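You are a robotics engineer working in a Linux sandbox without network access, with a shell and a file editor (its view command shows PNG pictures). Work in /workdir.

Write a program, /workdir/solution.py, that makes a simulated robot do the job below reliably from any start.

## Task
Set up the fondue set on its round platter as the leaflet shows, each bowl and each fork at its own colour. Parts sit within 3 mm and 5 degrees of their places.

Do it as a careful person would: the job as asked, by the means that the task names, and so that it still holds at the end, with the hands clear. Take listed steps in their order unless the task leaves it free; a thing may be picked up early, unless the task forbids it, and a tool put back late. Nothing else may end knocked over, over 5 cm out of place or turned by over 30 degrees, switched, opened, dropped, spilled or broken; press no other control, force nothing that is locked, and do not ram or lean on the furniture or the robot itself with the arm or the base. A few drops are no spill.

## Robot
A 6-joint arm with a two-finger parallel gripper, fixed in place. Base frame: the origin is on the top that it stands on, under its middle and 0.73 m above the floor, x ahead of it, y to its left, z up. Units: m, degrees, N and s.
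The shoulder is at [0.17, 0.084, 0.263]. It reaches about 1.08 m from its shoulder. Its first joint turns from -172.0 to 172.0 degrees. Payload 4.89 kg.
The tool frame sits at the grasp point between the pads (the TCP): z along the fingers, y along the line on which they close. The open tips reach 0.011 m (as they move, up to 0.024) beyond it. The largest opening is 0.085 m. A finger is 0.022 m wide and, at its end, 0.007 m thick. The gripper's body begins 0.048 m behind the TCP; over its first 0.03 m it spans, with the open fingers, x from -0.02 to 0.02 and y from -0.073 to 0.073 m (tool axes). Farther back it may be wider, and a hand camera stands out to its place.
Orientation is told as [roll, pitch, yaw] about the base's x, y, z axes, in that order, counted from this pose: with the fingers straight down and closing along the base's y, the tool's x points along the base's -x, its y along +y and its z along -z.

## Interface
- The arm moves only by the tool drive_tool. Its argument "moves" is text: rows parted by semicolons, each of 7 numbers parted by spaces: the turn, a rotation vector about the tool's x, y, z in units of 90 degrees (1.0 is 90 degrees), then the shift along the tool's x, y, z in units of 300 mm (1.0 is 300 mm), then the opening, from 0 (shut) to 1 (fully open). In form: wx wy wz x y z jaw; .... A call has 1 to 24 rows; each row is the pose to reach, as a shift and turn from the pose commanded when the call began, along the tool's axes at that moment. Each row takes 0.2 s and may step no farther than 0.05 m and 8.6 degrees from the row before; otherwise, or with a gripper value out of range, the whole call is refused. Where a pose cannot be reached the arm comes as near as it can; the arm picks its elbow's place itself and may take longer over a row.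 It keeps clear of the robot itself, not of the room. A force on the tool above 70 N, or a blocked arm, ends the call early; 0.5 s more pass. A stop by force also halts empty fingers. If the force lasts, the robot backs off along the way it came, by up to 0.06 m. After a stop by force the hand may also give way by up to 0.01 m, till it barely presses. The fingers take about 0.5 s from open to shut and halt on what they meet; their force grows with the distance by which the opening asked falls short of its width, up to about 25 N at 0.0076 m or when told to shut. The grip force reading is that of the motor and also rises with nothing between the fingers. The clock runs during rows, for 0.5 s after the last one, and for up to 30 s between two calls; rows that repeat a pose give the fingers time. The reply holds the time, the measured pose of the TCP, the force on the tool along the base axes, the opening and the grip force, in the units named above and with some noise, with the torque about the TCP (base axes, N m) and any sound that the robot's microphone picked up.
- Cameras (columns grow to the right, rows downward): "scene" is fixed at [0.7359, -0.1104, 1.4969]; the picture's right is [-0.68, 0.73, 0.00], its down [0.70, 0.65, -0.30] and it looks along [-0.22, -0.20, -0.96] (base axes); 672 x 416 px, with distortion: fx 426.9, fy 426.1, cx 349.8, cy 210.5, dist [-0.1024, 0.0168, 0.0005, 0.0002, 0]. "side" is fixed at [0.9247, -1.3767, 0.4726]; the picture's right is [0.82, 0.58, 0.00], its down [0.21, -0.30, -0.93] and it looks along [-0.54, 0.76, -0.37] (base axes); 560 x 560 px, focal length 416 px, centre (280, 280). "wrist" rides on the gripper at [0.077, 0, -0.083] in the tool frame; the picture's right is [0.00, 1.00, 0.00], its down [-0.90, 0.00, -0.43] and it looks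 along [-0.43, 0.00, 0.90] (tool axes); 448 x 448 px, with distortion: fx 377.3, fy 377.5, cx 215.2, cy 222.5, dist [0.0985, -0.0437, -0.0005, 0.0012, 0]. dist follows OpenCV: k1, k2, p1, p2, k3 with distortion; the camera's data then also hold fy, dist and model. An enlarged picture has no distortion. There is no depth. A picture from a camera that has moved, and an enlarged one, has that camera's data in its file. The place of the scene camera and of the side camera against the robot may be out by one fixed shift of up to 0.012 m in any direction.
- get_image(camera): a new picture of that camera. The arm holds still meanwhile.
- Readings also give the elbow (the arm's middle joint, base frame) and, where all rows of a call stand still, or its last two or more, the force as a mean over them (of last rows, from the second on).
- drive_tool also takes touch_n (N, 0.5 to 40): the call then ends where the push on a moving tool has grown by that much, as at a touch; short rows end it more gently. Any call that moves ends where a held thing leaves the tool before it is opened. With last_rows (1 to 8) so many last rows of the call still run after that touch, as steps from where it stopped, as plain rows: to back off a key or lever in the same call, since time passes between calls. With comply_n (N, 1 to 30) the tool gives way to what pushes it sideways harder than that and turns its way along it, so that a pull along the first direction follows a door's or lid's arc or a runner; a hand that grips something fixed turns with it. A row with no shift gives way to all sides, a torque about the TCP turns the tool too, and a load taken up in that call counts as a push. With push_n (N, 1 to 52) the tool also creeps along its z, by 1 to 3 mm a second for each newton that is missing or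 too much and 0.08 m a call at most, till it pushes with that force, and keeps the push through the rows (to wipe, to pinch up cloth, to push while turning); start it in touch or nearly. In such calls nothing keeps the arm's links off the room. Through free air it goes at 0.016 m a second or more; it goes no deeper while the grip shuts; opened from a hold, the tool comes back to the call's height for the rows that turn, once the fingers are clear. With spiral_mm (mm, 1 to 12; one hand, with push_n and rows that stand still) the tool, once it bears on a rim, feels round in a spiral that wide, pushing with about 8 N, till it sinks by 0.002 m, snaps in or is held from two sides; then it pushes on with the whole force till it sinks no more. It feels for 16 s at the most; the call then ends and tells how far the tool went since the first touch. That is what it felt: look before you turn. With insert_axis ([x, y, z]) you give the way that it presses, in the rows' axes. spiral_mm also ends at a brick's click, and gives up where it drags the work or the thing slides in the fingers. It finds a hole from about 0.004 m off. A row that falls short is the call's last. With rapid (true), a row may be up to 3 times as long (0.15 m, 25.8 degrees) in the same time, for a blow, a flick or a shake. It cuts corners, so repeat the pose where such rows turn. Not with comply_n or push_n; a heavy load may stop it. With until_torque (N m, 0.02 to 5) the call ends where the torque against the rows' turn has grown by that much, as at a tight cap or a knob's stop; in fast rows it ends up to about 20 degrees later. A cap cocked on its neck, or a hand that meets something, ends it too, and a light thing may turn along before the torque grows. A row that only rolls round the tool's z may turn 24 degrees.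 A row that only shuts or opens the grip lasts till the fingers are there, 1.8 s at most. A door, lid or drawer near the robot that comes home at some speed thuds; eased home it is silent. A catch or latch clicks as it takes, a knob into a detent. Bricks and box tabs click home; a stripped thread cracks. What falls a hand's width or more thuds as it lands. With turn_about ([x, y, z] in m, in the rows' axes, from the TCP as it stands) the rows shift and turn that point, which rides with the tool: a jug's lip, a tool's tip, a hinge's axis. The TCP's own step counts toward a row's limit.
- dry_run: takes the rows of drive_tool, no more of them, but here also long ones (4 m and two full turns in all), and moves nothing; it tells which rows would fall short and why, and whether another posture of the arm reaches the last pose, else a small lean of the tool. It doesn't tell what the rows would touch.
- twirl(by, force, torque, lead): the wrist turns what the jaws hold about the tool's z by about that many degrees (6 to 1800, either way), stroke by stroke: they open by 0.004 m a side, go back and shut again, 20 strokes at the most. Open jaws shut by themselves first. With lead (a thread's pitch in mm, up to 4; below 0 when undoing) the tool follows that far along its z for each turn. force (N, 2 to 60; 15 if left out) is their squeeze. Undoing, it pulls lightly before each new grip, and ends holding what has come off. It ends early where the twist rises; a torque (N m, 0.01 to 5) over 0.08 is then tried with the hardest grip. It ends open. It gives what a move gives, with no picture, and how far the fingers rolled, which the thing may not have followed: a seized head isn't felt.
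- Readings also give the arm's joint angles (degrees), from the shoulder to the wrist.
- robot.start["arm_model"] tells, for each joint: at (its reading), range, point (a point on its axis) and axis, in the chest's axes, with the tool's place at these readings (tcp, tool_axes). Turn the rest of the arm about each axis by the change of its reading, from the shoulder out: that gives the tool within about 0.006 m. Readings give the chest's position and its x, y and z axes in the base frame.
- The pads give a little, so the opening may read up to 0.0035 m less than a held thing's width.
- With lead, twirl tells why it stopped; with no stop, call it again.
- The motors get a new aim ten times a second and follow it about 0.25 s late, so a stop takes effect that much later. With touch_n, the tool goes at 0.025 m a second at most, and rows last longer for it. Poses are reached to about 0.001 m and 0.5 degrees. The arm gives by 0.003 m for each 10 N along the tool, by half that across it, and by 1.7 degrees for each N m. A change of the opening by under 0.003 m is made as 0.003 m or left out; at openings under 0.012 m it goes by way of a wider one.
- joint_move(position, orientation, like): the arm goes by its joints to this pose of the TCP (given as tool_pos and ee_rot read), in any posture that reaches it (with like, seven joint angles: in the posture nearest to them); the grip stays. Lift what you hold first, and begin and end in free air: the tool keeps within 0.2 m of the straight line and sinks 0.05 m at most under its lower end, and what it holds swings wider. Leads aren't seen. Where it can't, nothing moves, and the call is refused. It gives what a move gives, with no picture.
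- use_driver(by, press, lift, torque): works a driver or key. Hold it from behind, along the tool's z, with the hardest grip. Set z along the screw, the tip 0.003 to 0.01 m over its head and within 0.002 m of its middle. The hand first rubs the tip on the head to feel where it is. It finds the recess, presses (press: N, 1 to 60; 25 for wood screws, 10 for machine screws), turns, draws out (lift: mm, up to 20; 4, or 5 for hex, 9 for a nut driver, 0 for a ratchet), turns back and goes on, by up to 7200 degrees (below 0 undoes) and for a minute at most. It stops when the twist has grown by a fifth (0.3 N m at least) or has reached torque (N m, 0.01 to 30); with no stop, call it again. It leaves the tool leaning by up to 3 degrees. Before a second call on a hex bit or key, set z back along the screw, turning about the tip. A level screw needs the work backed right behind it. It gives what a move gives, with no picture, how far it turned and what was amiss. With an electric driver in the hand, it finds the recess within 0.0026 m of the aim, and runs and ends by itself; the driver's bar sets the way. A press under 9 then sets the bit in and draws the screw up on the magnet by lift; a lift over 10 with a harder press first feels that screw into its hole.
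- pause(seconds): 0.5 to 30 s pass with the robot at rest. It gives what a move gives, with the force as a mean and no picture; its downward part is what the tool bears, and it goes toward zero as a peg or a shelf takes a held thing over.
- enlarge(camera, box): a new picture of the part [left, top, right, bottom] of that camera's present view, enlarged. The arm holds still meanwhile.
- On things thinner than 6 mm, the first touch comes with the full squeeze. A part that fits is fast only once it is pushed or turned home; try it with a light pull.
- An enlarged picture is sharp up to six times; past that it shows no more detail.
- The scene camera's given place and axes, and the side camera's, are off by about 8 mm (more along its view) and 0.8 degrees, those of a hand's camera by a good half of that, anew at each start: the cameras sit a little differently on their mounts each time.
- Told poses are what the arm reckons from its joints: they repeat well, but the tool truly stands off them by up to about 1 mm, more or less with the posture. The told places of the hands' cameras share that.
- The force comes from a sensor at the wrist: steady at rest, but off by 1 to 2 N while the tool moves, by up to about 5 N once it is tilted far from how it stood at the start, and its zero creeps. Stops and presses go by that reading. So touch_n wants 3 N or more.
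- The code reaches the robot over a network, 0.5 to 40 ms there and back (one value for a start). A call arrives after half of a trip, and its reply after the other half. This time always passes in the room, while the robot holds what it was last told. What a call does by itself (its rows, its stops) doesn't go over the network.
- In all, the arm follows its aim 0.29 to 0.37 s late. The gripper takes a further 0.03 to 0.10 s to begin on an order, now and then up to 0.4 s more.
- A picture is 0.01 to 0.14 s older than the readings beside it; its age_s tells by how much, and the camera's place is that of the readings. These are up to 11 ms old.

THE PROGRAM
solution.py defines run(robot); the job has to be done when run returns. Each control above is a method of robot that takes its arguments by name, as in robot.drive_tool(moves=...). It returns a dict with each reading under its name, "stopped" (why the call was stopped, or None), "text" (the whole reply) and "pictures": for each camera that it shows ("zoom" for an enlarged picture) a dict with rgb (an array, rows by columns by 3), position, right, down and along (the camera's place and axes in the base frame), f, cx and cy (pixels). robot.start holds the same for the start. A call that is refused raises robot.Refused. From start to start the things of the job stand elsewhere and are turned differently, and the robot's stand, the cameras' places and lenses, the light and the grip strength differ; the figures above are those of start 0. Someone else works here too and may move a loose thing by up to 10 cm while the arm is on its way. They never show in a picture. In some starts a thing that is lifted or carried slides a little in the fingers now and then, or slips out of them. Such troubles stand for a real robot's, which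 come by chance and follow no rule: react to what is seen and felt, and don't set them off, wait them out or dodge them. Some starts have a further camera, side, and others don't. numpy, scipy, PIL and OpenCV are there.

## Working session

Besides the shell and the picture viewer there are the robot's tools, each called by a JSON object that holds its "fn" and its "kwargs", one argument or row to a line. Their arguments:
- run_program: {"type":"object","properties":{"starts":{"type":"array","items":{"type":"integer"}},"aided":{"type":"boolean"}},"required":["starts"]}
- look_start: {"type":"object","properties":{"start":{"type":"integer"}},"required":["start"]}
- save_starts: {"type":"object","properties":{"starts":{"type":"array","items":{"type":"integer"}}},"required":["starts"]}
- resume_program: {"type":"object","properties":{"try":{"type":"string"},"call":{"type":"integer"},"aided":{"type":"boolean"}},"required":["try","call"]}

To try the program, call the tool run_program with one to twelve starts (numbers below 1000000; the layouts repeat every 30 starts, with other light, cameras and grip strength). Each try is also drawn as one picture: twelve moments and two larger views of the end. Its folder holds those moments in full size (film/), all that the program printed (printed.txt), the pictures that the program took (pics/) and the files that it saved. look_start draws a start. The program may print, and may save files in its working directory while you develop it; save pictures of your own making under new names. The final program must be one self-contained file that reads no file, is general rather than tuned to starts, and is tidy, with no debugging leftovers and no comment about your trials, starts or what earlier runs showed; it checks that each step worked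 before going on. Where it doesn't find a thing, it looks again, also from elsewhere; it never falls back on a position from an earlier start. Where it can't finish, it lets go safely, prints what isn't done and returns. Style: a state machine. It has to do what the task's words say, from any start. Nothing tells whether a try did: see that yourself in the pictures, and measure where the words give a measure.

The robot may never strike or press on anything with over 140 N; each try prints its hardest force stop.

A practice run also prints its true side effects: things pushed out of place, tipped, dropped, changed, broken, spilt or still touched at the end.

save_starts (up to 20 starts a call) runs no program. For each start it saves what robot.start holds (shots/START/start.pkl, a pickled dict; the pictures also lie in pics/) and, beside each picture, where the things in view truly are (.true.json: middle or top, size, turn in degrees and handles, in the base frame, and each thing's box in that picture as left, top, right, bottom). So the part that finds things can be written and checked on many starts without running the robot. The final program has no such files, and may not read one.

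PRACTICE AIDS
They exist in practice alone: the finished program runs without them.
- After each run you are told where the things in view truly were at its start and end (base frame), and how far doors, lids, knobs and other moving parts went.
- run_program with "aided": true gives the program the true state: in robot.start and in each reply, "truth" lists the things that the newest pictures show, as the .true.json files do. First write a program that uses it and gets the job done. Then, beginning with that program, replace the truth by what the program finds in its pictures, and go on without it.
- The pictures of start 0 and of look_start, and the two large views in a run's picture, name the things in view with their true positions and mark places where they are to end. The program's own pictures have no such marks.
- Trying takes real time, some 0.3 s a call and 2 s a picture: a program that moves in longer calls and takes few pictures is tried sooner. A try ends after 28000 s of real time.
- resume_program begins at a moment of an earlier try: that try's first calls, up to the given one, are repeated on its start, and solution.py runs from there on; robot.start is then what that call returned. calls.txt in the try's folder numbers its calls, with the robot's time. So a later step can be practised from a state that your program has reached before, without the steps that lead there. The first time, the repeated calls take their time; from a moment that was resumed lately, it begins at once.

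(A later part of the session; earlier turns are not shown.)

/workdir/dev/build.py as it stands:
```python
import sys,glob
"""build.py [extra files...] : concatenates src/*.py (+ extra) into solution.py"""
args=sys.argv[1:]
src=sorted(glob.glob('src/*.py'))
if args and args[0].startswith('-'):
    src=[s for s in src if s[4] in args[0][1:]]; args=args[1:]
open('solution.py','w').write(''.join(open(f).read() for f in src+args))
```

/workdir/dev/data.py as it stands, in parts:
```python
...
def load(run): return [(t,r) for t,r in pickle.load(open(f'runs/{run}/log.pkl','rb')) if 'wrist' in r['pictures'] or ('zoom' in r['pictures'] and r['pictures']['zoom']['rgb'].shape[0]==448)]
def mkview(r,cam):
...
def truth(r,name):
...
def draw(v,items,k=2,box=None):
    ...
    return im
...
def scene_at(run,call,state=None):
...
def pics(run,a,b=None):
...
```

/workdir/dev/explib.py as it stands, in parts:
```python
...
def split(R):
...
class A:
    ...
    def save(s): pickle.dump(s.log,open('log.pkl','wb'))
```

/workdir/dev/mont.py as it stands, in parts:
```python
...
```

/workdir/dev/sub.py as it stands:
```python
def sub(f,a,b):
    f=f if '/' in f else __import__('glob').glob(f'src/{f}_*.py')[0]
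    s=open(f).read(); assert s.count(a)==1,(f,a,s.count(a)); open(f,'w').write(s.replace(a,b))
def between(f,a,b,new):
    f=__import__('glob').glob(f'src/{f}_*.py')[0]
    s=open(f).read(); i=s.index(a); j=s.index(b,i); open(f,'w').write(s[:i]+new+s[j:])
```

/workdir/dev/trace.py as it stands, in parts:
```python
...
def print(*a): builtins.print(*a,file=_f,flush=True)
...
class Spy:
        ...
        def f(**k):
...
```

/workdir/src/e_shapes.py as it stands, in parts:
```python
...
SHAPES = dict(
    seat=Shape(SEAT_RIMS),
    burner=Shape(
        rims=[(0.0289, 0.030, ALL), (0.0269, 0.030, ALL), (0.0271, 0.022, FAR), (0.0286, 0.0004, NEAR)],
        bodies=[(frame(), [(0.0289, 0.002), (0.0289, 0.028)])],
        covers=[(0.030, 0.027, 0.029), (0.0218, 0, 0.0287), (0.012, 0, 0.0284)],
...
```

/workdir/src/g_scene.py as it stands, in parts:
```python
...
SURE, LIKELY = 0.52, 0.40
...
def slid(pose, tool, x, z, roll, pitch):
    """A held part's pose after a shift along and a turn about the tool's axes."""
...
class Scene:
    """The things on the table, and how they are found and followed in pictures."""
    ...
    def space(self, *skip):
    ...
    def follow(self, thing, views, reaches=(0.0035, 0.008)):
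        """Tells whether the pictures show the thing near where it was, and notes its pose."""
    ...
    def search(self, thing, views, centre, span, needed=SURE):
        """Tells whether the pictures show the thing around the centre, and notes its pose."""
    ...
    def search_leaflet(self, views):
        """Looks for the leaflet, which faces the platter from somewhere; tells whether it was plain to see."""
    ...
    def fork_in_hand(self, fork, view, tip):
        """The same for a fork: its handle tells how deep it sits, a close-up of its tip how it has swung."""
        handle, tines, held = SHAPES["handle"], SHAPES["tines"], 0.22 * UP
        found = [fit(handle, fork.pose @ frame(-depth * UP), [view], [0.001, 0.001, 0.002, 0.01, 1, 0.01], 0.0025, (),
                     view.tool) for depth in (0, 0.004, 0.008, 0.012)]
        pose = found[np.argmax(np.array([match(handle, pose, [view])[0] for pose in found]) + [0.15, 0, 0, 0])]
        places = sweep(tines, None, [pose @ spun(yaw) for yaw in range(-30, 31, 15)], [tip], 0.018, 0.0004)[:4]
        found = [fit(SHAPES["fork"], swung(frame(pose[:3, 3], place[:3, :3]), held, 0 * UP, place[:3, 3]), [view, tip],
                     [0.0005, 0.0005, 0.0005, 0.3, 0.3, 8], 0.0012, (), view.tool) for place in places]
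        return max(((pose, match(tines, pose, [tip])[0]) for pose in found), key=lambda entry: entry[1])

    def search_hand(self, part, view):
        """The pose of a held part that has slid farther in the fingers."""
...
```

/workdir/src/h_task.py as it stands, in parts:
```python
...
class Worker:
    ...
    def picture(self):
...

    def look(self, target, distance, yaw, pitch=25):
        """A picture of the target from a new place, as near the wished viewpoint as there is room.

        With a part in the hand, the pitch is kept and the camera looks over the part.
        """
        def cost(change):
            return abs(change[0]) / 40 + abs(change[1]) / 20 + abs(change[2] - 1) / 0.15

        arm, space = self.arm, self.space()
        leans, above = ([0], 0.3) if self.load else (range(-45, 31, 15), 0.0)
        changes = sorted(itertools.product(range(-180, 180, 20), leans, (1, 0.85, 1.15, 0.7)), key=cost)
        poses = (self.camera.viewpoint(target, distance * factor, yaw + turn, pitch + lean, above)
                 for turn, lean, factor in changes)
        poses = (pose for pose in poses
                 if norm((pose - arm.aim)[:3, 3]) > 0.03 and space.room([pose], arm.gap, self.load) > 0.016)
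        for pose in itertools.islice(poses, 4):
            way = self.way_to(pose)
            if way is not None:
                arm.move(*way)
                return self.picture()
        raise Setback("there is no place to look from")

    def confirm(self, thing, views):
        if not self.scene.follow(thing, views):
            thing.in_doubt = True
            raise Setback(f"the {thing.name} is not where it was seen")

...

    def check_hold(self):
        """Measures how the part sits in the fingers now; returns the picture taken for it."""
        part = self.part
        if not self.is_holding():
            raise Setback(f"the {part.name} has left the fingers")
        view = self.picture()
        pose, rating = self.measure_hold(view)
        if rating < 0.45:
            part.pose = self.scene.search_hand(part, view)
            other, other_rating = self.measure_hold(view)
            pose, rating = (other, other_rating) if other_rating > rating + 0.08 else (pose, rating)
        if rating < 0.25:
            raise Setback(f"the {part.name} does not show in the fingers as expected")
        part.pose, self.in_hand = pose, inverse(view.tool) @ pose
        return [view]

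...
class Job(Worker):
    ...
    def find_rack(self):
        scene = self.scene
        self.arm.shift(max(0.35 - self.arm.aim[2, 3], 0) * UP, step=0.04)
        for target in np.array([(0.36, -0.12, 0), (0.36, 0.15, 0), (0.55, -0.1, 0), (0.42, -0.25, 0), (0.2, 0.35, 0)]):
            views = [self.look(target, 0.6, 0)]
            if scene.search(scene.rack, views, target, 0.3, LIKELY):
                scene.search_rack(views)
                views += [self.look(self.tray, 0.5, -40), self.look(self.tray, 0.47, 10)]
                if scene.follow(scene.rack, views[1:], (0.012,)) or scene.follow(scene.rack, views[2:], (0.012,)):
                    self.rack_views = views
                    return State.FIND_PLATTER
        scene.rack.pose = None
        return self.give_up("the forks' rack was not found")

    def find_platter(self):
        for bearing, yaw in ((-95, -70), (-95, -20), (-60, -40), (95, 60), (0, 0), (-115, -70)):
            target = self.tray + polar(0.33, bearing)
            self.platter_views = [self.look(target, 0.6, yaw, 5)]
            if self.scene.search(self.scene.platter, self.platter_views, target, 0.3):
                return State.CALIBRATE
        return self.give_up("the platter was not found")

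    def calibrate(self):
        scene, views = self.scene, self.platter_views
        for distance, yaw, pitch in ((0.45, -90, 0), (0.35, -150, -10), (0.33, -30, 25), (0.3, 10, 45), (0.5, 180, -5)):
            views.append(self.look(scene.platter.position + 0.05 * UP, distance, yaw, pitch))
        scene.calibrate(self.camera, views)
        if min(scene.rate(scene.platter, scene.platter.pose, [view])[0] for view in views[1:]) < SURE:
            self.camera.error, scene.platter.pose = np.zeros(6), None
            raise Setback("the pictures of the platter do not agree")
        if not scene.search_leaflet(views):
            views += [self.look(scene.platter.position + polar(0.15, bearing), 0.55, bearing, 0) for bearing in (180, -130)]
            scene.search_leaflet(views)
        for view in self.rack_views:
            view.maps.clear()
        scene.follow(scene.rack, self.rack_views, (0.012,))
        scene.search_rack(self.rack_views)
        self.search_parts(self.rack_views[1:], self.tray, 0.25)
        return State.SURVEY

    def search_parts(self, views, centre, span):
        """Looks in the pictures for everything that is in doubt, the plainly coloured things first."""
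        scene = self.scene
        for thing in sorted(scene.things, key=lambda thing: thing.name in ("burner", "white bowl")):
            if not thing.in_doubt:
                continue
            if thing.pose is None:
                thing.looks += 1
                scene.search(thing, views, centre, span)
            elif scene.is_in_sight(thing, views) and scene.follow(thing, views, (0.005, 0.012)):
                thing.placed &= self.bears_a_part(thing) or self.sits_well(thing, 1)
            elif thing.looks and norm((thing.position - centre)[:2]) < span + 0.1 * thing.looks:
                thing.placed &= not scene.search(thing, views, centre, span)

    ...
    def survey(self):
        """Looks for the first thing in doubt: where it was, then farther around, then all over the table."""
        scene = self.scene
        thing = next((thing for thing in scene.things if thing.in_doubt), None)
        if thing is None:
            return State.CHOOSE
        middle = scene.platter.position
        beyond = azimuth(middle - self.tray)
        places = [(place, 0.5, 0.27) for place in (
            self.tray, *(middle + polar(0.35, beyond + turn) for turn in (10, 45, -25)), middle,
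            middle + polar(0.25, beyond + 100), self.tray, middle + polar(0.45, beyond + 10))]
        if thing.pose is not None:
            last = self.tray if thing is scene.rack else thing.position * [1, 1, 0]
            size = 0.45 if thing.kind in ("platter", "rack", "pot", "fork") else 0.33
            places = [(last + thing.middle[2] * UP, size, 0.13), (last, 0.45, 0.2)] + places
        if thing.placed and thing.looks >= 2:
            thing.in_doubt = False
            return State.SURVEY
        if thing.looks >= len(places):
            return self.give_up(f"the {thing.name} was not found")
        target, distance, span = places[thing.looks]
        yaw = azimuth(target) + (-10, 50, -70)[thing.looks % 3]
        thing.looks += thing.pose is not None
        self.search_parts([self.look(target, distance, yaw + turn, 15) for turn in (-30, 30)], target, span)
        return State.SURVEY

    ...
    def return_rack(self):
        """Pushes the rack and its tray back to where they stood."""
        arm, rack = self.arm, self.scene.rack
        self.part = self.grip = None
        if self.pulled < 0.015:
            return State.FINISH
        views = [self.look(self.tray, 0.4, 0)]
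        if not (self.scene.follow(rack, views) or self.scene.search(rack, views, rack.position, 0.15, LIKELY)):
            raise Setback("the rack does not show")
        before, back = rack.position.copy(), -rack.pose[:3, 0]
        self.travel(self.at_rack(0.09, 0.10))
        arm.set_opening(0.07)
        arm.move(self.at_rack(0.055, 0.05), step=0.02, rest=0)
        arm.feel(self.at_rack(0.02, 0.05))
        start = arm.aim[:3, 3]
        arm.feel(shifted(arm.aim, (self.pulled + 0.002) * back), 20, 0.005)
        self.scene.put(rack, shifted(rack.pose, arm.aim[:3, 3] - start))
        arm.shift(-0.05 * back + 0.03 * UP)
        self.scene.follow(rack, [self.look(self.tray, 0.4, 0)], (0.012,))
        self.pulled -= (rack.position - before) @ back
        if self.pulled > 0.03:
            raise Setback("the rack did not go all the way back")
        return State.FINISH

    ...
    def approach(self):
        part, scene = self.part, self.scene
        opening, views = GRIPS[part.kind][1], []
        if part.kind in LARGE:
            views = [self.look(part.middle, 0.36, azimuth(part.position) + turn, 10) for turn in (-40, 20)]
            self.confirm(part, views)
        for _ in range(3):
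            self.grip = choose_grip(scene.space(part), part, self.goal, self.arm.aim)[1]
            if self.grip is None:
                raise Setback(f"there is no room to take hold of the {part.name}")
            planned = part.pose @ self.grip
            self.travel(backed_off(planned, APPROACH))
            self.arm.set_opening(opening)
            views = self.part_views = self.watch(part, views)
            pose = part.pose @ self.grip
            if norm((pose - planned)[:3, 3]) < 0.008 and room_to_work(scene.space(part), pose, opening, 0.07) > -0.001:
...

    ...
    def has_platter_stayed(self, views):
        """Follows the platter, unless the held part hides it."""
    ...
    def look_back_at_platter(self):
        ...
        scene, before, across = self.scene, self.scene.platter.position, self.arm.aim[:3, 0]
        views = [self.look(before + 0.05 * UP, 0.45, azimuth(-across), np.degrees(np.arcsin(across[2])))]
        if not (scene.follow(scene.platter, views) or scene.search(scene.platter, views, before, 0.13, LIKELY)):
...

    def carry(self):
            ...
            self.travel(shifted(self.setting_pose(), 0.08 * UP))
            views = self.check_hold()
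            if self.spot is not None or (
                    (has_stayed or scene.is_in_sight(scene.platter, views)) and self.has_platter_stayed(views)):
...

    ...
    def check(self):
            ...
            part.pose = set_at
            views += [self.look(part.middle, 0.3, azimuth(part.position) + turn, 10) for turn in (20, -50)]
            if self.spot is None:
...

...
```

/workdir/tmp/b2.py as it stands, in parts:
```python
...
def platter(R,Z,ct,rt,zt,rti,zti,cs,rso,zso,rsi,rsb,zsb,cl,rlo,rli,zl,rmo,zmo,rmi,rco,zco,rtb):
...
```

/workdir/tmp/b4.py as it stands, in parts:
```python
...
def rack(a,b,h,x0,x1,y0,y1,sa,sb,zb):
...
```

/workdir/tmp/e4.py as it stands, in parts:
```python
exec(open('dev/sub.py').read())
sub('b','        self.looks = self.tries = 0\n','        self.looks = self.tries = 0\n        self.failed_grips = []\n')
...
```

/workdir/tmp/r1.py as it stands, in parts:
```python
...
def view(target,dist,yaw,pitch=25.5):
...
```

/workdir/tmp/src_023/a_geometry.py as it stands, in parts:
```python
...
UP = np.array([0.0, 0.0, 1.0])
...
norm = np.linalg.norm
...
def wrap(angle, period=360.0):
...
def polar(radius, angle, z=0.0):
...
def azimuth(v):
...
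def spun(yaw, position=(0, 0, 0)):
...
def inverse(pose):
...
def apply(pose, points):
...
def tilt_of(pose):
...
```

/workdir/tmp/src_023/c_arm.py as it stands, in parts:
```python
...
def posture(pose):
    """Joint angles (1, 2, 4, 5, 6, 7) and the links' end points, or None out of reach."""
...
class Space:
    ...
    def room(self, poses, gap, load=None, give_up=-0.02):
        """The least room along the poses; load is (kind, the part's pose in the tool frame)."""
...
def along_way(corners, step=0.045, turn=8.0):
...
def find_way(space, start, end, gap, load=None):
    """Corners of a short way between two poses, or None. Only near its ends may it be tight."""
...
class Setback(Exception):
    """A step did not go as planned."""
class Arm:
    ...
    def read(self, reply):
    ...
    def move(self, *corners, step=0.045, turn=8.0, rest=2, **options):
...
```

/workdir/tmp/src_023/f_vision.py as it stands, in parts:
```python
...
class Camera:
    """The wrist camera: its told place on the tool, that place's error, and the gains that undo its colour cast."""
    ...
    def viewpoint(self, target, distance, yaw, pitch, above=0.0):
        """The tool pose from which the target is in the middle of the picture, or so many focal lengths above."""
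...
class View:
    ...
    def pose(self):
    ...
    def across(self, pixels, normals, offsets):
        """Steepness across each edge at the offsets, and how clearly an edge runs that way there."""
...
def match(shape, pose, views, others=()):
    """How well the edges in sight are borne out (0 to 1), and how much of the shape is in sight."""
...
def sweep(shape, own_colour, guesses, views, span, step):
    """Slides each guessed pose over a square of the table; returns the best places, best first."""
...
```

```bash
cd /workdir && cat > tmp/t1.py <<'E'
exec(open('dev/data.py').read())
S,cam,N,d=scene_at('024_start87',23,'RECOVER'); sp=S.space(); aim=d['aim']; print(aim[:3,3],posture(aim)[0],sp.room([aim],.085))
print([(t.name,t.looks) for t in S.things if t.in_doubt])
middle=S.platter.position; tray=apply(S.rack.pose,(.13,0,0)); beyond=azimuth(middle-tray)
tgt=tray; yaw=azimuth(tgt)-10+30
def cost(change): return abs(change[0]) / 40 + abs(change[1]) / 20 + abs(change[2] - 1) / 0.15
changes = sorted(itertools.product(range(-180, 180, 20), range(-45, 31, 15), (1, 0.85, 1.15, 0.7)), key=cost)
k=N['stand'].looks; print(k)
for tgt,yaw in ((tray,azimuth(tray)-10+30),(middle+polar(.35,beyond+10),azimuth(middle+polar(.35,beyond+10))+20),(middle+polar(.35,beyond+10),azimuth(middle+polar(.35,beyond+10))+80)):
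  poses=[cam.viewpoint(tgt,.5*f,yaw+t,15+l) for t,l,f in changes]
  poses=[p for p in poses if norm((p-aim)[:3,3])>.03 and sp.room([p],.085)>.016][:4]
  for p in poses:
    print(p[:3,3],posture(p)[0].round(),find_way(sp,aim,p,.085) is not None,[round(float(sp.room([q],.085))*1000) for q in along_way([aim,p],.04,15)])
E
python3 tmp/t1.py; grep -n "" runs/024_start87/calls.txt | sed -n 20,28p | cut -c1-200
```

```text
[ 0.51 -0.51  0.29] [-49.47  27.81  84.05 116.84 119.62  79.99] 0.026459517206691895
[('stand', 1), ('pot', 1), ('ring', 1)]
1
[ 0.34 -0.1   0.39] [-38. -22. 114.  81. 100. -42.] True [30, 32, 34, 36, 38, 40, 42, 44, 47, 50, 54, 58]
[ 0.34 -0.09  0.39] [-39. -22. 113.  77.  96. -24.] True [30, 32, 34, 36, 37, 39, 41, 43, 45, 48, 51, 55]
[ 0.34 -0.11  0.39] [-37. -23. 115.  85. 103. -61.] True [30, 32, 35, 36, 38, 40, 42, 45, 48, 51, 55, 60]
[ 0.44 -0.09  0.39] [-24.   2.  95.  70. 104. -26.] True [32, 37, 42, 47, 52, 58, 63, 69, 75, 82, 89]
20:20 37.4 s drive_tool
21:21 37.4 s get_image
22:22 58.9 s drive_tool
23:23 59.0 s get_image
24:24 60.4 s drive_tool
25:25 62.0 s drive_tool
26:26 63.7 s drive_tool
27:27 65.3 s drive_tool
28:28 65.3 s get_image
```

```bash
cd /workdir && cat > tmp/ed.py <<'E'
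exec(open('dev/sub.py').read())
between('h','    def look(self, target','    def confirm(','''    def way_to_viewpoint(self, target, distance, yaw, pitch):
        """The way to a new place as near the wished viewpoint as there is room, or None.

        With a part in the hand, the pitch is kept and the camera looks over the part.
        """
        def cost(change):
            return abs(change[0]) / 40 + abs(change[1]) / 20 + abs(change[2] - 1) / 0.15

        arm, space = self.arm, self.space()
        leans, above = ([0], 0.3) if self.load else (range(-45, 31, 15), 0.0)
        changes = sorted(itertools.product(range(-180, 180, 20), leans, (1, 0.85, 1.15, 0.7, 1.4)), key=cost)
        poses = (self.camera.viewpoint(target, distance * factor, yaw + turn, pitch + lean, above)
                 for turn, lean, factor in changes)
        poses = (pose for pose in poses
                 if norm((pose - arm.aim)[:3, 3]) > 0.03 and space.room([pose], arm.gap, self.load) > 0.016)
        return next(filter(None, map(self.way_to, itertools.islice(poses, 4))), None)

    def look(self, target, distance, yaws, pitch=25):
        """Pictures of the target, one for each yaw that there is room for."""
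        views = []
        for yaw in yaws:
            if way := self.way_to_viewpoint(target, distance, yaw, pitch):
                self.arm.move(*way)
                views.append(self.picture())
        if not views:
            raise Setback("there is no place to look from")
        return views

    def look_from_two_sides(self, thing, distance):
        return self.look(thing.middle, distance, azimuth(thing.position) + np.array([-45, 20]), 10)

''')
sub('h','views = [self.look(target, 0.6, 0)]','views = self.look(target, 0.6, [0])')
sub('h','views += [self.look(self.tray, 0.5, -40), self.look(self.tray, 0.47, 10)]','views += self.look(self.tray, 0.48, [-40, 10])')
sub('h','scene.follow(scene.rack, views[2:], (0.012,))','scene.follow(scene.rack, views[-1:], (0.012,))')
sub('h','self.platter_views = [self.look(target, 0.6, yaw, 5)]','self.platter_views = self.look(target, 0.6, [yaw], 5)')
sub('h','views.append(self.look(scene.platter.position + 0.05 * UP, distance, yaw, pitch))','views += self.look(scene.platter.position + 0.05 * UP, distance, [yaw], pitch)')
sub('h','''        if not scene.search_leaflet(views):
            views += [self.look(scene.platter.position + polar(0.15, bearing), 0.55, bearing, 0) for bearing in (180, -130)]
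            scene.search_leaflet(views)
''','''        for bearing in (180, -130, 130):
            if scene.search_leaflet(views):
                break
            views += self.look(scene.platter.position + polar(0.15, bearing), 0.55, [bearing], 0)
''')
sub('h','''                thing.looks += 1
                scene.search(thing''','''                scene.search(thing''')
sub('h','''            self.tray, *(middle + polar(0.35, beyond + turn) for turn in (10, 45, -25)), middle,
            middle + polar(0.25, beyond + 100), self.tray, middle + polar(0.45, beyond + 10))]''','''            middle + polar(0.35, beyond + 10), self.tray, middle + polar(0.35, beyond + 45),
            middle + polar(0.35, beyond - 25), middle, middle + polar(0.25, beyond + 100), self.tray,
            middle + polar(0.45, beyond + 10))]''')
sub('h','''        yaw = azimuth(target) + (-10, 50, -70)[thing.looks % 3]
        thing.looks += thing.pose is not None
        self.search_parts([self.look(target, distance, yaw + turn, 15) for turn in (-30, 30)], target, span)''','''        yaw = azimuth(target) + (-10, 50, -70)[thing.looks % 3]
        for other in scene.things:
            other.looks += other is thing or other.pose is None
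        self.search_parts(self.look(target, distance, [yaw - 30, yaw + 30], 15), target, span)''')
sub('h','views = [self.look(self.tray, 0.4, 0)]','views = self.look(self.tray, 0.4, [0])')
sub('h','[self.look(self.tray, 0.4, 0)], (0.012,))','self.look(self.tray, 0.4, [0]), (0.012,))')
sub('h','views = [self.look(part.middle, 0.36, azimuth(part.position) + turn, 10) for turn in (-40, 20)]','views = self.look_from_two_sides(part, 0.36)')
sub('h','views = [self.look(before + 0.05 * UP, 0.45, azimuth(-across), np.degrees(np.arcsin(across[2])))]','views = self.look(before + 0.05 * UP, 0.45, [azimuth(-across)], np.degrees(np.arcsin(across[2])))')
sub('h','views += [self.look(part.middle, 0.3, azimuth(part.position) + turn, 10) for turn in (20, -50)]','views += self.look_from_two_sides(part, 0.3)')
E
python3 tmp/ed.py; grep -n "self.look(" src/h_task.py | wc -l; sed -n '/    fork=Shape/,/    rack=/p' src/e_shapes.py; cat > tmp/t1.py <<'E'
exec(open('dev/data.py').read())
run='024_start109'
P=pics(run,455,478); print([t for t,r in P])
ims=[]
for call,st in ((461,'LIFT'),(465,'CARRY'),(470,'INSERT')):
    S,cam,N,d=scene_at(run,call,st); f=N['white fork']
    Q=[(t,r) for t,r in P if st in t][-2:]; v,z=[mkview(r,cam) for t,r in Q]
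    f.pose=v.tool@d['job']['in_hand']; p,ra=S.fork_in_hand(f,v,z); tp,tilt=truth(Q[0][1],'white fork')
    print(st,ra,tilt_of(p),(p[:3,3]*1000).round(1),'before',(f.position*1000).round(1),'truth',tp and 0 if tp is None else (tp[:3,3]*1000).round(1),tilt)
    ims.append(np.vstack([cv2.resize(draw(v,[],k=1),(330,330)),cv2.resize(draw(z,[(SHAPES['tines'],p)],k=1),(330,330))]))
cv2.imwrite('tmp/m.png',np.hstack(ims)[:,:,::-1])
E
sed -i 's/tp and 0 if tp is None else //' tmp/t1.py; python3 tmp/t1.py
```

```text
10
    fork=Shape(
        rims=HANDLE_RIMS,
        bodies=[(frame(), [(0.0017, 0.040), (0.0017, 0.135)]),
                (frame(), [(0.0050, 0.147), (0.0059, 0.180), (0.0060, 0.226)])],
        lines=TINES,
        covers=[(0.2283, 0, 0.0056), (0.18, 0, 0.0055), (0.146, 0, 0.004)],
        patches=CAP),
    handle=Shape(rims=HANDLE_RIMS, covers=[(0.2283, 0, 0.0056)]),
    cap=Shape(rims=HANDLE_RIMS[:3], bodies=[(frame(), [(0.0060, 0.200), (0.0060, 0.226)])], patches=CAP),
    tines=Shape(lines=TINES, bodies=[(frame(), [(0.0017, 0.040), (0.0017, 0.060)])]),
    rack=Shape(
['457_white fork_APPROACH', '460_white fork_GRASP', '463_white fork_LIFT', '464_white fork_LIFT', '465_white fork_LIFT', '466_white fork_CARRY', '467_white fork_CARRY', '469_white fork_CARRY', '470_white fork_CARRY', '472_white fork_INSERT', '473_white fork_INSERT']
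LIFT 0.4529837122009236 1.2301450077588163 [ 382.7 -129.8   82.5] before [ 379.3 -128.    83. ] truth [ 386. -130.   83.] 1
CARRY 0.7571403830324337 4.543041124571112 [ 318.5 -600.3  102.6] before [ 301.4 -601.1  101.9] truth [ 311. -601.  102.] 5
INSERT 0.6506220355943662 1.8870040772042478 [ 293.2 -598.2   88.4] before [ 300.  -600.3   88.3] truth [ 303. -596.   88.] 4
```

View /workdir/tmp/m.png

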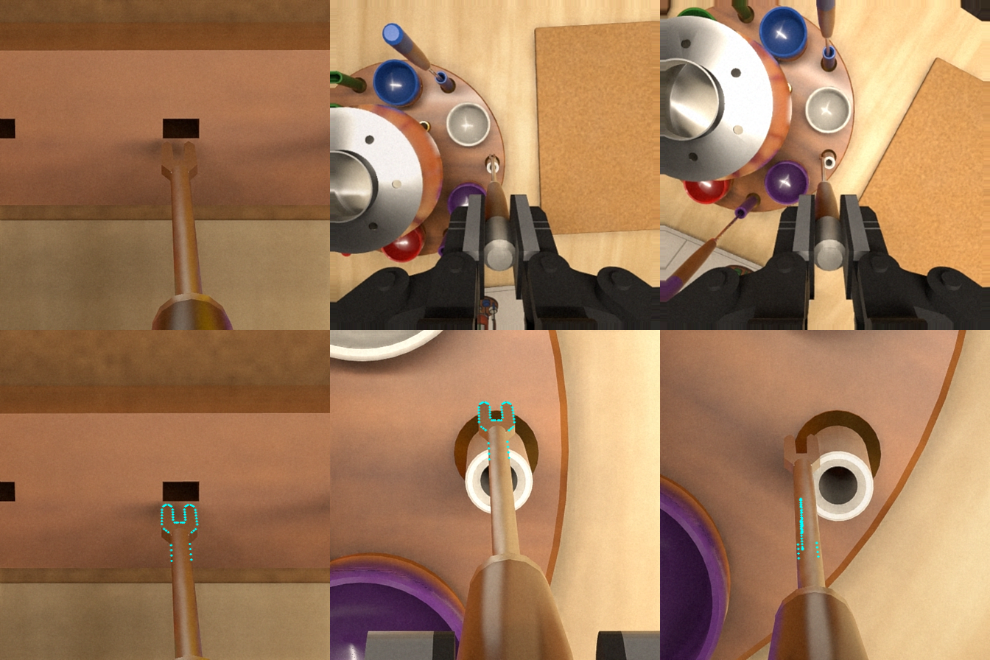

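```bash
cd /workdir; grep -n -A8 "^HANDLE_RIMS\|^TINES\|^CAP" src/e_shapes.py | head -20; cat > dev/forkset.py <<'E'
exec(open('dev/data.py').read())
import os
out=[]
for run in sorted(os.path.basename(r) for r in glob.glob('runs/02[34]_start*')):
    st=pickle.load(open(f'runs/{run}/states.pkl','rb')); L=pics(run,0,9999)
    for i,(n,name,blob) in enumerate(st):
        d=pickle.loads(blob)
        if name!='LIFT' or 'fork' not in (d['part'] or ''): continue
        end=next((m for m,nm,b in st[i+1:] if nm in('RELEASE','SURVEY','CHOOSE')),9999)
        seq=[]
        for (t,r),(t2,r2) in zip(L,L[1:]):
            if n<int(t.split('_')[0])<=end and 'wrist' in r['pictures'] and 'zoom' in r2['pictures']:
                tp,tilt=truth(r,d['part'])
                keep=lambda r:{k:r[k] for k in('pictures','gap','tool')}
                seq.append((t,keep(r),keep(r2),None if tp is None else tp[:3,3]+[0,0,.115]))
        out.append((run,d['part'],d['job']['in_hand'],d['camera'],seq))
pickle.dump(out,open('tmp/forkset.pkl','wb')); print(len(out),sum(len(o[4]) for o in out))
E
python3 dev/forkset.py; ls -la tmp/forkset.pkl; df -h . | tail -1
```

```text
96:TINES = [([(side * x, face * 0.0008, z) for x, z in TINE], (0, face, 0)) for side in (1, -1) for face in (1, -1)]
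97:HANDLE_RIMS = [(0.0045, 0.2304, ALL), (0.0061, 0.2284, ALL), (0.0060, 0.2057, NEAR), (0.0042, 0.142, NEAR)]
98:CAP = [(None, np.outer([0.212, 0.217, 0.222, 0.226], UP))]
99-SHAPES = dict(
100-    seat=Shape(SEAT_RIMS),
101-    burner=Shape(
102-        rims=[(0.0289, 0.030, ALL), (0.0269, 0.030, ALL), (0.0271, 0.022, FAR), (0.0286, 0.0004, NEAR)],
103-        bodies=[(frame(), [(0.0289, 0.002), (0.0289, 0.028)])],
104-        covers=[(0.030, 0.027, 0.029), (0.0218, 0, 0.0287), (0.012, 0, 0.0284)],
105-        patches=[("steel", circle(0.014, 8, 0.025 * UP))]),
106-    top=Shape(
109 436
-rw-r--r-- 1 agent agent 525592784 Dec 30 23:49 tmp/forkset.pkl
/dev/vda        252G  9.8G   72G  13% /
```

```bash
cd /workdir && cat > dev/forkeval.py <<'E'
exec(open('dev/data.py').read())
D=pickle.load(open('tmp/forkset.pkl','rb'))
def baseline(S,f,v,z):
    p,ra=S.fork_in_hand(f,v,z)
    if ra<.45:
        f.pose=S.search_hand(f,v); q,rb=S.fork_in_hand(f,v,z)
        if rb>ra+.08: p,ra=q,rb
    return p,ra
def evaluate(est,only=None,show=True):
    R=[]; t0=time.time()
    for k,(run,name,ih,camd,seq) in enumerate(D):
        if only and k not in only: continue
        cam=Camera(None); cam.__dict__.update(camd); S=Scene(); f=next(t for t in S.things if t.name==name); row=[]
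        for t,r,r2,c in seq:
            v,z=mkview(r,cam),mkview(r2,cam); f.pose=v.tool@ih
            p,ra=est(S,f,v,z); ih=inverse(v.tool)@p
            e=np.zeros(3) if c is None else (apply(p,.115*UP)-c)@v.tool[:3,:3]*1000
            yaw=wrap(np.degrees(np.arctan2(ih[0,0],ih[1,0])),180)
            row.append([k,ra,*e,*(ih[:3,3]*1000),yaw])
        row=np.array(row); R.append(row)
        if show and (abs(row[:,2:5]).max()>2.6 or np.ptp(row[:,5])>3 or row[:,1].min()<.45 or abs(row[:,8]).max()>20):
            print(k,run[3:],name[:6],' | '.join(f"r{a[1]:.2f} e{a[2]:.1f},{a[4]:.1f} x{a[5]:.1f} z{a[7]:.0f} y{a[8]:.0f}" for a in row[:6]))
    A=np.vstack(R); print('rating pct',np.percentile(A[:,1],[0,1,5,50]),'err sd',A[:,2:5].std(0),'max',abs(A[:,2:5]).max(0),'yaw',np.percentile(abs(A[:,8]),[50,90,99,100]),'time',(time.time()-t0)/len(A))
    return R
if __name__=='__main__' and sys.argv[0].endswith('forkeval.py'): evaluate(baseline)
E
python3 dev/forkeval.py
```

```text
2 _start72 yellow r0.43 e-0.2,0.2 x-1.6 z222 y1 | r0.45 e-0.1,0.2 x-1.6 z222 y1 | r0.54 e-0.8,0.6 x-1.5 z222 y-0 | r0.69 e-0.7,0.6 x-1.3 z222 y-0
3 _start72 white  r0.43 e-0.8,0.6 x-60.9 z216 y-0 | r0.46 e-0.8,0.4 x-61.0 z216 y-0 | r0.75 e-0.4,-0.3 x-61.0 z216 y-0 | r0.76 e-0.1,-0.3 x-61.0 z216 y-0
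6 _start73 white  r0.44 e0.7,-0.2 x-61.3 z215 y0 | r0.43 e0.8,-0.2 x-61.2 z215 y0 | r0.70 e1.2,-0.3 x-61.3 z215 y0 | r0.75 e1.2,-0.1 x-61.2 z215 y-0
7 _start73 yellow r0.33 e3.2,0.7 x-56.7 z216 y-0 | r0.35 e3.1,0.8 x-56.8 z217 y-1 | r0.63 e0.7,0.9 x-61.6 z215 y-1 | r0.69 e0.6,0.4 x-61.5 z215 y-1
18 _start75 yellow r0.64 e-0.0,0.5 x-1.6 z222 y-1 | r0.62 e0.0,0.4 x-1.6 z222 y-1 | r0.43 e-0.6,0.3 x-1.4 z222 y-1 | r0.73 e-0.2,0.7 x-1.5 z222 y-1
21 _start77 white  r0.49 e-0.9,-0.5 x-57.8 z216 y0 | r0.41 e-0.7,-0.6 x-57.5 z216 y0 | r0.72 e-0.0,-1.0 x-57.6 z216 y0 | r0.71 e0.3,-0.4 x-57.5 z216 y0
37 _start80 yellow r0.45 e-0.2,0.4 x-0.3 z222 y1 | r0.44 e-0.2,0.4 x-0.3 z222 y1 | r0.60 e-0.0,0.1 x-0.1 z222 y0 | r0.79 e-0.5,0.3 x-0.3 z222 y0
45 _start82 green  r0.43 e1.3,-0.1 x-0.9 z223 y0 | r0.43 e1.3,-0.0 x-0.8 z223 y0 | r0.63 e0.7,-0.5 x-1.0 z223 y1 | r0.78 e1.1,-0.3 x-0.7 z223 y0
48 _start82 yellow r0.42 e0.9,0.9 x-59.7 z217 y-0 | r0.43 e0.9,0.8 x-59.7 z217 y-0 | r0.59 e1.0,0.6 x-59.7 z216 y0 | r0.71 e1.1,0.4 x-59.6 z216 y0
49 _start82 blue f r0.42 e1.1,0.5 x-2.7 z222 y0 | r0.43 e1.1,0.6 x-2.6 z222 y-0 | r0.72 e0.6,0.6 x-2.7 z222 y-3 | r0.79 e0.5,0.7 x-2.7 z222 y-4
50 _start83 red fo r0.45 e0.6,0.1 x-60.9 z215 y-0 | r0.44 e0.7,-0.1 x-60.8 z215 y-0 | r0.55 e0.6,0.2 x-60.4 z215 y-0 | r0.74 e0.4,-0.6 x-60.8 z215 y-0
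51 _start83 blue f r0.47 e1.0,-0.1 x-58.6 z216 y-0 | r0.45 e1.1,-0.2 x-58.5 z216 y-0 | r0.62 e0.1,-0.3 x-58.5 z216 y0 | r0.76 e0.7,-0.2 x-58.6 z216 y0
58 _start104 yellow r0.34 e1.5,1.1 x-55.7 z217 y-0 | r0.35 e1.4,1.3 x-55.8 z217 y-0 | r0.63 e-0.4,1.0 x-60.4 z216 y-0 | r0.69 e0.2,-0.0 x-60.3 z216 y-0
59 _start104 blue f r0.40 e-0.0,0.6 x-1.7 z222 y0 | r0.40 e0.0,0.6 x-1.6 z222 y-0 | r0.62 e-0.5,0.4 x-1.7 z222 y9 | r0.71 e-0.2,0.9 x-1.7 z222 y-2
72 _start109 white  r0.41 e-8.9,-2.8 x-69.6 z213 y-14 | r0.48 e-9.4,-2.9 x-70.6 z213 y-44 | r0.63 e-6.6,-2.1 x-63.6 z215 y-74 | r0.65 e-7.2,-2.5 x-68.2 z214 y-89
77 _start61 blue f r0.36 e1.1,0.1 x-54.1 z217 y-0 | r0.35 e1.0,0.5 x-54.1 z217 y-1 | r0.62 e-1.1,0.1 x-58.7 z217 y-1 | r0.76 e-1.3,0.3 x-58.7 z216 y-1
78 _start61 yellow r0.42 e-0.7,0.1 x-0.3 z222 y0 | r0.40 e-0.7,0.2 x-0.3 z222 y0 | r0.52 e-0.5,0.3 x-0.2 z222 y-1 | r0.68 e-0.5,-0.0 x-0.3 z222 y-1
84 _start85 white  r0.43 e0.1,0.4 x-2.3 z222 y-0 | r0.45 e0.1,0.4 x-2.3 z222 y-0 | r0.60 e0.1,1.5 x-2.4 z222 y1 | r0.70 e-0.6,1.5 x-2.2 z222 y1
87 _start86 white  r0.38 e0.9,0.7 x-64.0 z215 y0 | r0.42 e1.0,0.7 x-63.9 z215 y0 | r0.69 e0.2,0.5 x-63.7 z215 y0 | r0.76 e1.0,0.4 x-63.8 z215 y0
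93 _start88 yellow r0.40 e-0.2,0.1 x-58.8 z215 y0 | r0.44 e-0.2,-0.1 x-58.9 z215 y0 | r0.65 e-0.6,0.3 x-58.5 z215 y0 | r0.72 e-1.3,-0.2 x-58.6 z215 y0
94 _start88 blue f r0.44 e-0.1,-0.1 x-58.7 z215 y-0 | r0.47 e-0.0,-0.2 x-58.7 z215 y-0 | r0.59 e-0.9,-0.6 x-58.7 z215 y-0 | r0.79 e-0.6,-0.1 x-58.7 z215 y-0
103 _start90 red fo r0.44 e-0.9,-0.2 x-57.4 z217 y-0 | r0.41 e-0.7,-0.4 x-57.3 z217 y-0 | r0.66 e0.1,-1.3 x-57.3 z217 y-0 | r0.69 e0.1,-0.5 x-57.3 z216 y-0
104 _start90 white  r0.42 e-0.3,-0.3 x-57.8 z216 y-0 | r0.38 e-0.2,-0.5 x-57.7 z216 y-0 | r0.69 e-1.0,-0.9 x-57.9 z216 y-0 | r0.72 e0.1,-1.1 x-57.8 z216 y-0
108 _start90 green  r0.41 e-1.0,-0.3 x-0.9 z222 y-10 | r0.44 e-0.8,-0.3 x-0.7 z222 y2 | r0.50 e-0.8,-0.5 x-0.7 z222 y-11 | r0.76 e-0.8,-0.4 x-0.7 z222 y-10
rating pct [0.33 0.36 0.43 0.63] err sd [1.02 0.56 0.6 ] max [9.45 2.84 2.9 ] yaw [ 0.36  1.96 14.91 89.09] time 0.13961611483075204
```

```bash
cd /workdir && cat > tmp/ed.py <<'E'
exec(open('dev/sub.py').read())
sub('g','''        places = sweep(tines, None, [pose @ spun(yaw) for yaw in range(-30, 31, 15)], [tip], 0.018, 0.0004)[:4]
''','''        flat = pose @ spun(azimuth(pose[:3, :3].T @ view.tool[:3, 1]))
        places = sweep(tines, None, [flat @ spun(yaw) for yaw in range(-30, 31, 15)], [tip], 0.018, 0.0004)[:4]
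''')
E
python3 tmp/ed.py; cat > tmp/t1.py <<'E'
exec(open('dev/forkeval.py').read())
evaluate(baseline,only=[72])
rng=np.random.default_rng(0); out=[]
for k,(run,name,ih,camd,seq) in enumerate(D):
    cam=Camera(None); cam.__dict__.update(camd); S=Scene(); f=next(t for t in S.things if t.name==name)
    for j in (0,len(seq)-1):
        t,r,r2,c=seq[j]
        if c is None: continue
        v,z=mkview(r,cam),mkview(r2,cam); f.pose=v.tool@ih; p0,r0=S.fork_in_hand(f,v,z)
        pitch=rng.choice([-10,-7,-5,5,7,10]); f.pose=slid(p0,v.tool,0,0,0,pitch)
        p,ra=S.fork_in_hand(f,v,z); f.pose=S.search_hand(f,v); q,rb=S.fork_in_hand(f,v,z)
        M=lambda p:match(SHAPES['fork'],p,[z])[0]
        H=lambda p:match(SHAPES['handle'],p,[z])[0]
        out.append([j>0,pitch,r0,M(p0),H(p0),norm((p-p0)[:3,3])*1000,ra,M(p),H(p),norm((q-p0)[:3,3])*1000,rb,M(q),H(q)])
A=np.array(out); np.save('tmp/A.npy',A)
for j in (0,1):
    B=A[A[:,0]==j]; print('stage',j,len(B),'true r,M,H pct',np.percentile(B[:,2:5],[0,5,50],axis=0).T.round(2).tolist())
    for o in (5,9):
        W=B[B[:,o]>2]; print('  wrong',len(W),np.percentile(W[:,o+1:o+4],[50,90,100],axis=0).T.round(2).tolist() if len(W) else '')
E
python3 tmp/t1.py
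```

```text
72 _start109 white  r0.41 e-8.9,-2.8 x-69.6 z213 y-14 | r0.42 e-9.0,-2.7 x-69.7 z213 y-14 | r0.76 e-1.5,-0.5 x-53.3 z218 y0 | r0.68 e0.3,-0.4 x-53.2 z218 y-0
rating pct [0.41 0.41 0.41 0.55] err sd [4.22 0.46 1.14] max [9.   0.56 2.76] yaw [ 7.21 14.34 14.35 14.35] time 0.20063596963882446
stage 0 91 true r,M,H pct [[0.33, 0.4, 0.51], [0.4, 0.48, 0.59], [0.0, 0.0, 0.22]]
  wrong 70 [[0.26, 0.37, 0.42], [0.3, 0.44, 0.51], [0.0, 0.05, 0.44]]
  wrong 3 [[0.37, 0.4, 0.4], [0.46, 0.5, 0.51], [0.44, 0.45, 0.45]]
stage 1 91 true r,M,H pct [[0.57, 0.65, 0.73], [0.61, 0.64, 0.73], [0.0, 0.0, 0.24]]
  wrong 59 [[0.3, 0.35, 0.41], [0.28, 0.35, 0.41], [0.0, 0.04, 0.06]]
  wrong 0 
```

```bash
cd /workdir && cat > tmp/ed.py <<'E'
exec(open('dev/sub.py').read())
sub('h','    def check_hold(self):','    def check_hold(self, needed=0.25):')
sub('h','        if rating < 0.45:\n','        if rating < max(needed, 0.45):\n')
sub('h','        if rating < 0.25:\n','        if rating < needed:\n')
sub('h','''            views = self.check_hold()
            if self.spot is None and not self.has_platter_stayed(views):''','''            is_fork_at_tube = self.part.kind == "fork" and self.spot is None
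            views = self.check_hold(SURE) if is_fork_at_tube else self.check_hold()
            if self.spot is None and not self.has_platter_stayed(views):''')
E
python3 tmp/ed.py; python3 dev/build.py dev/trace.py && python3 tmp/fake.py 2>&1 | tail -3 | cut -c1-200; rm -rf tmp/src_025; cp -r src tmp/src_025
```

```text
undone: ['burner', 'top', 'red bowl', 'purple bowl', 'white bowl', 'blue bowl', 'yellow bowl', 'green bowl', 'stand', 'pot', 'ring', 'red fork', 'purple fork', 'white fork', 'blue fork', 'yellow fork'
```

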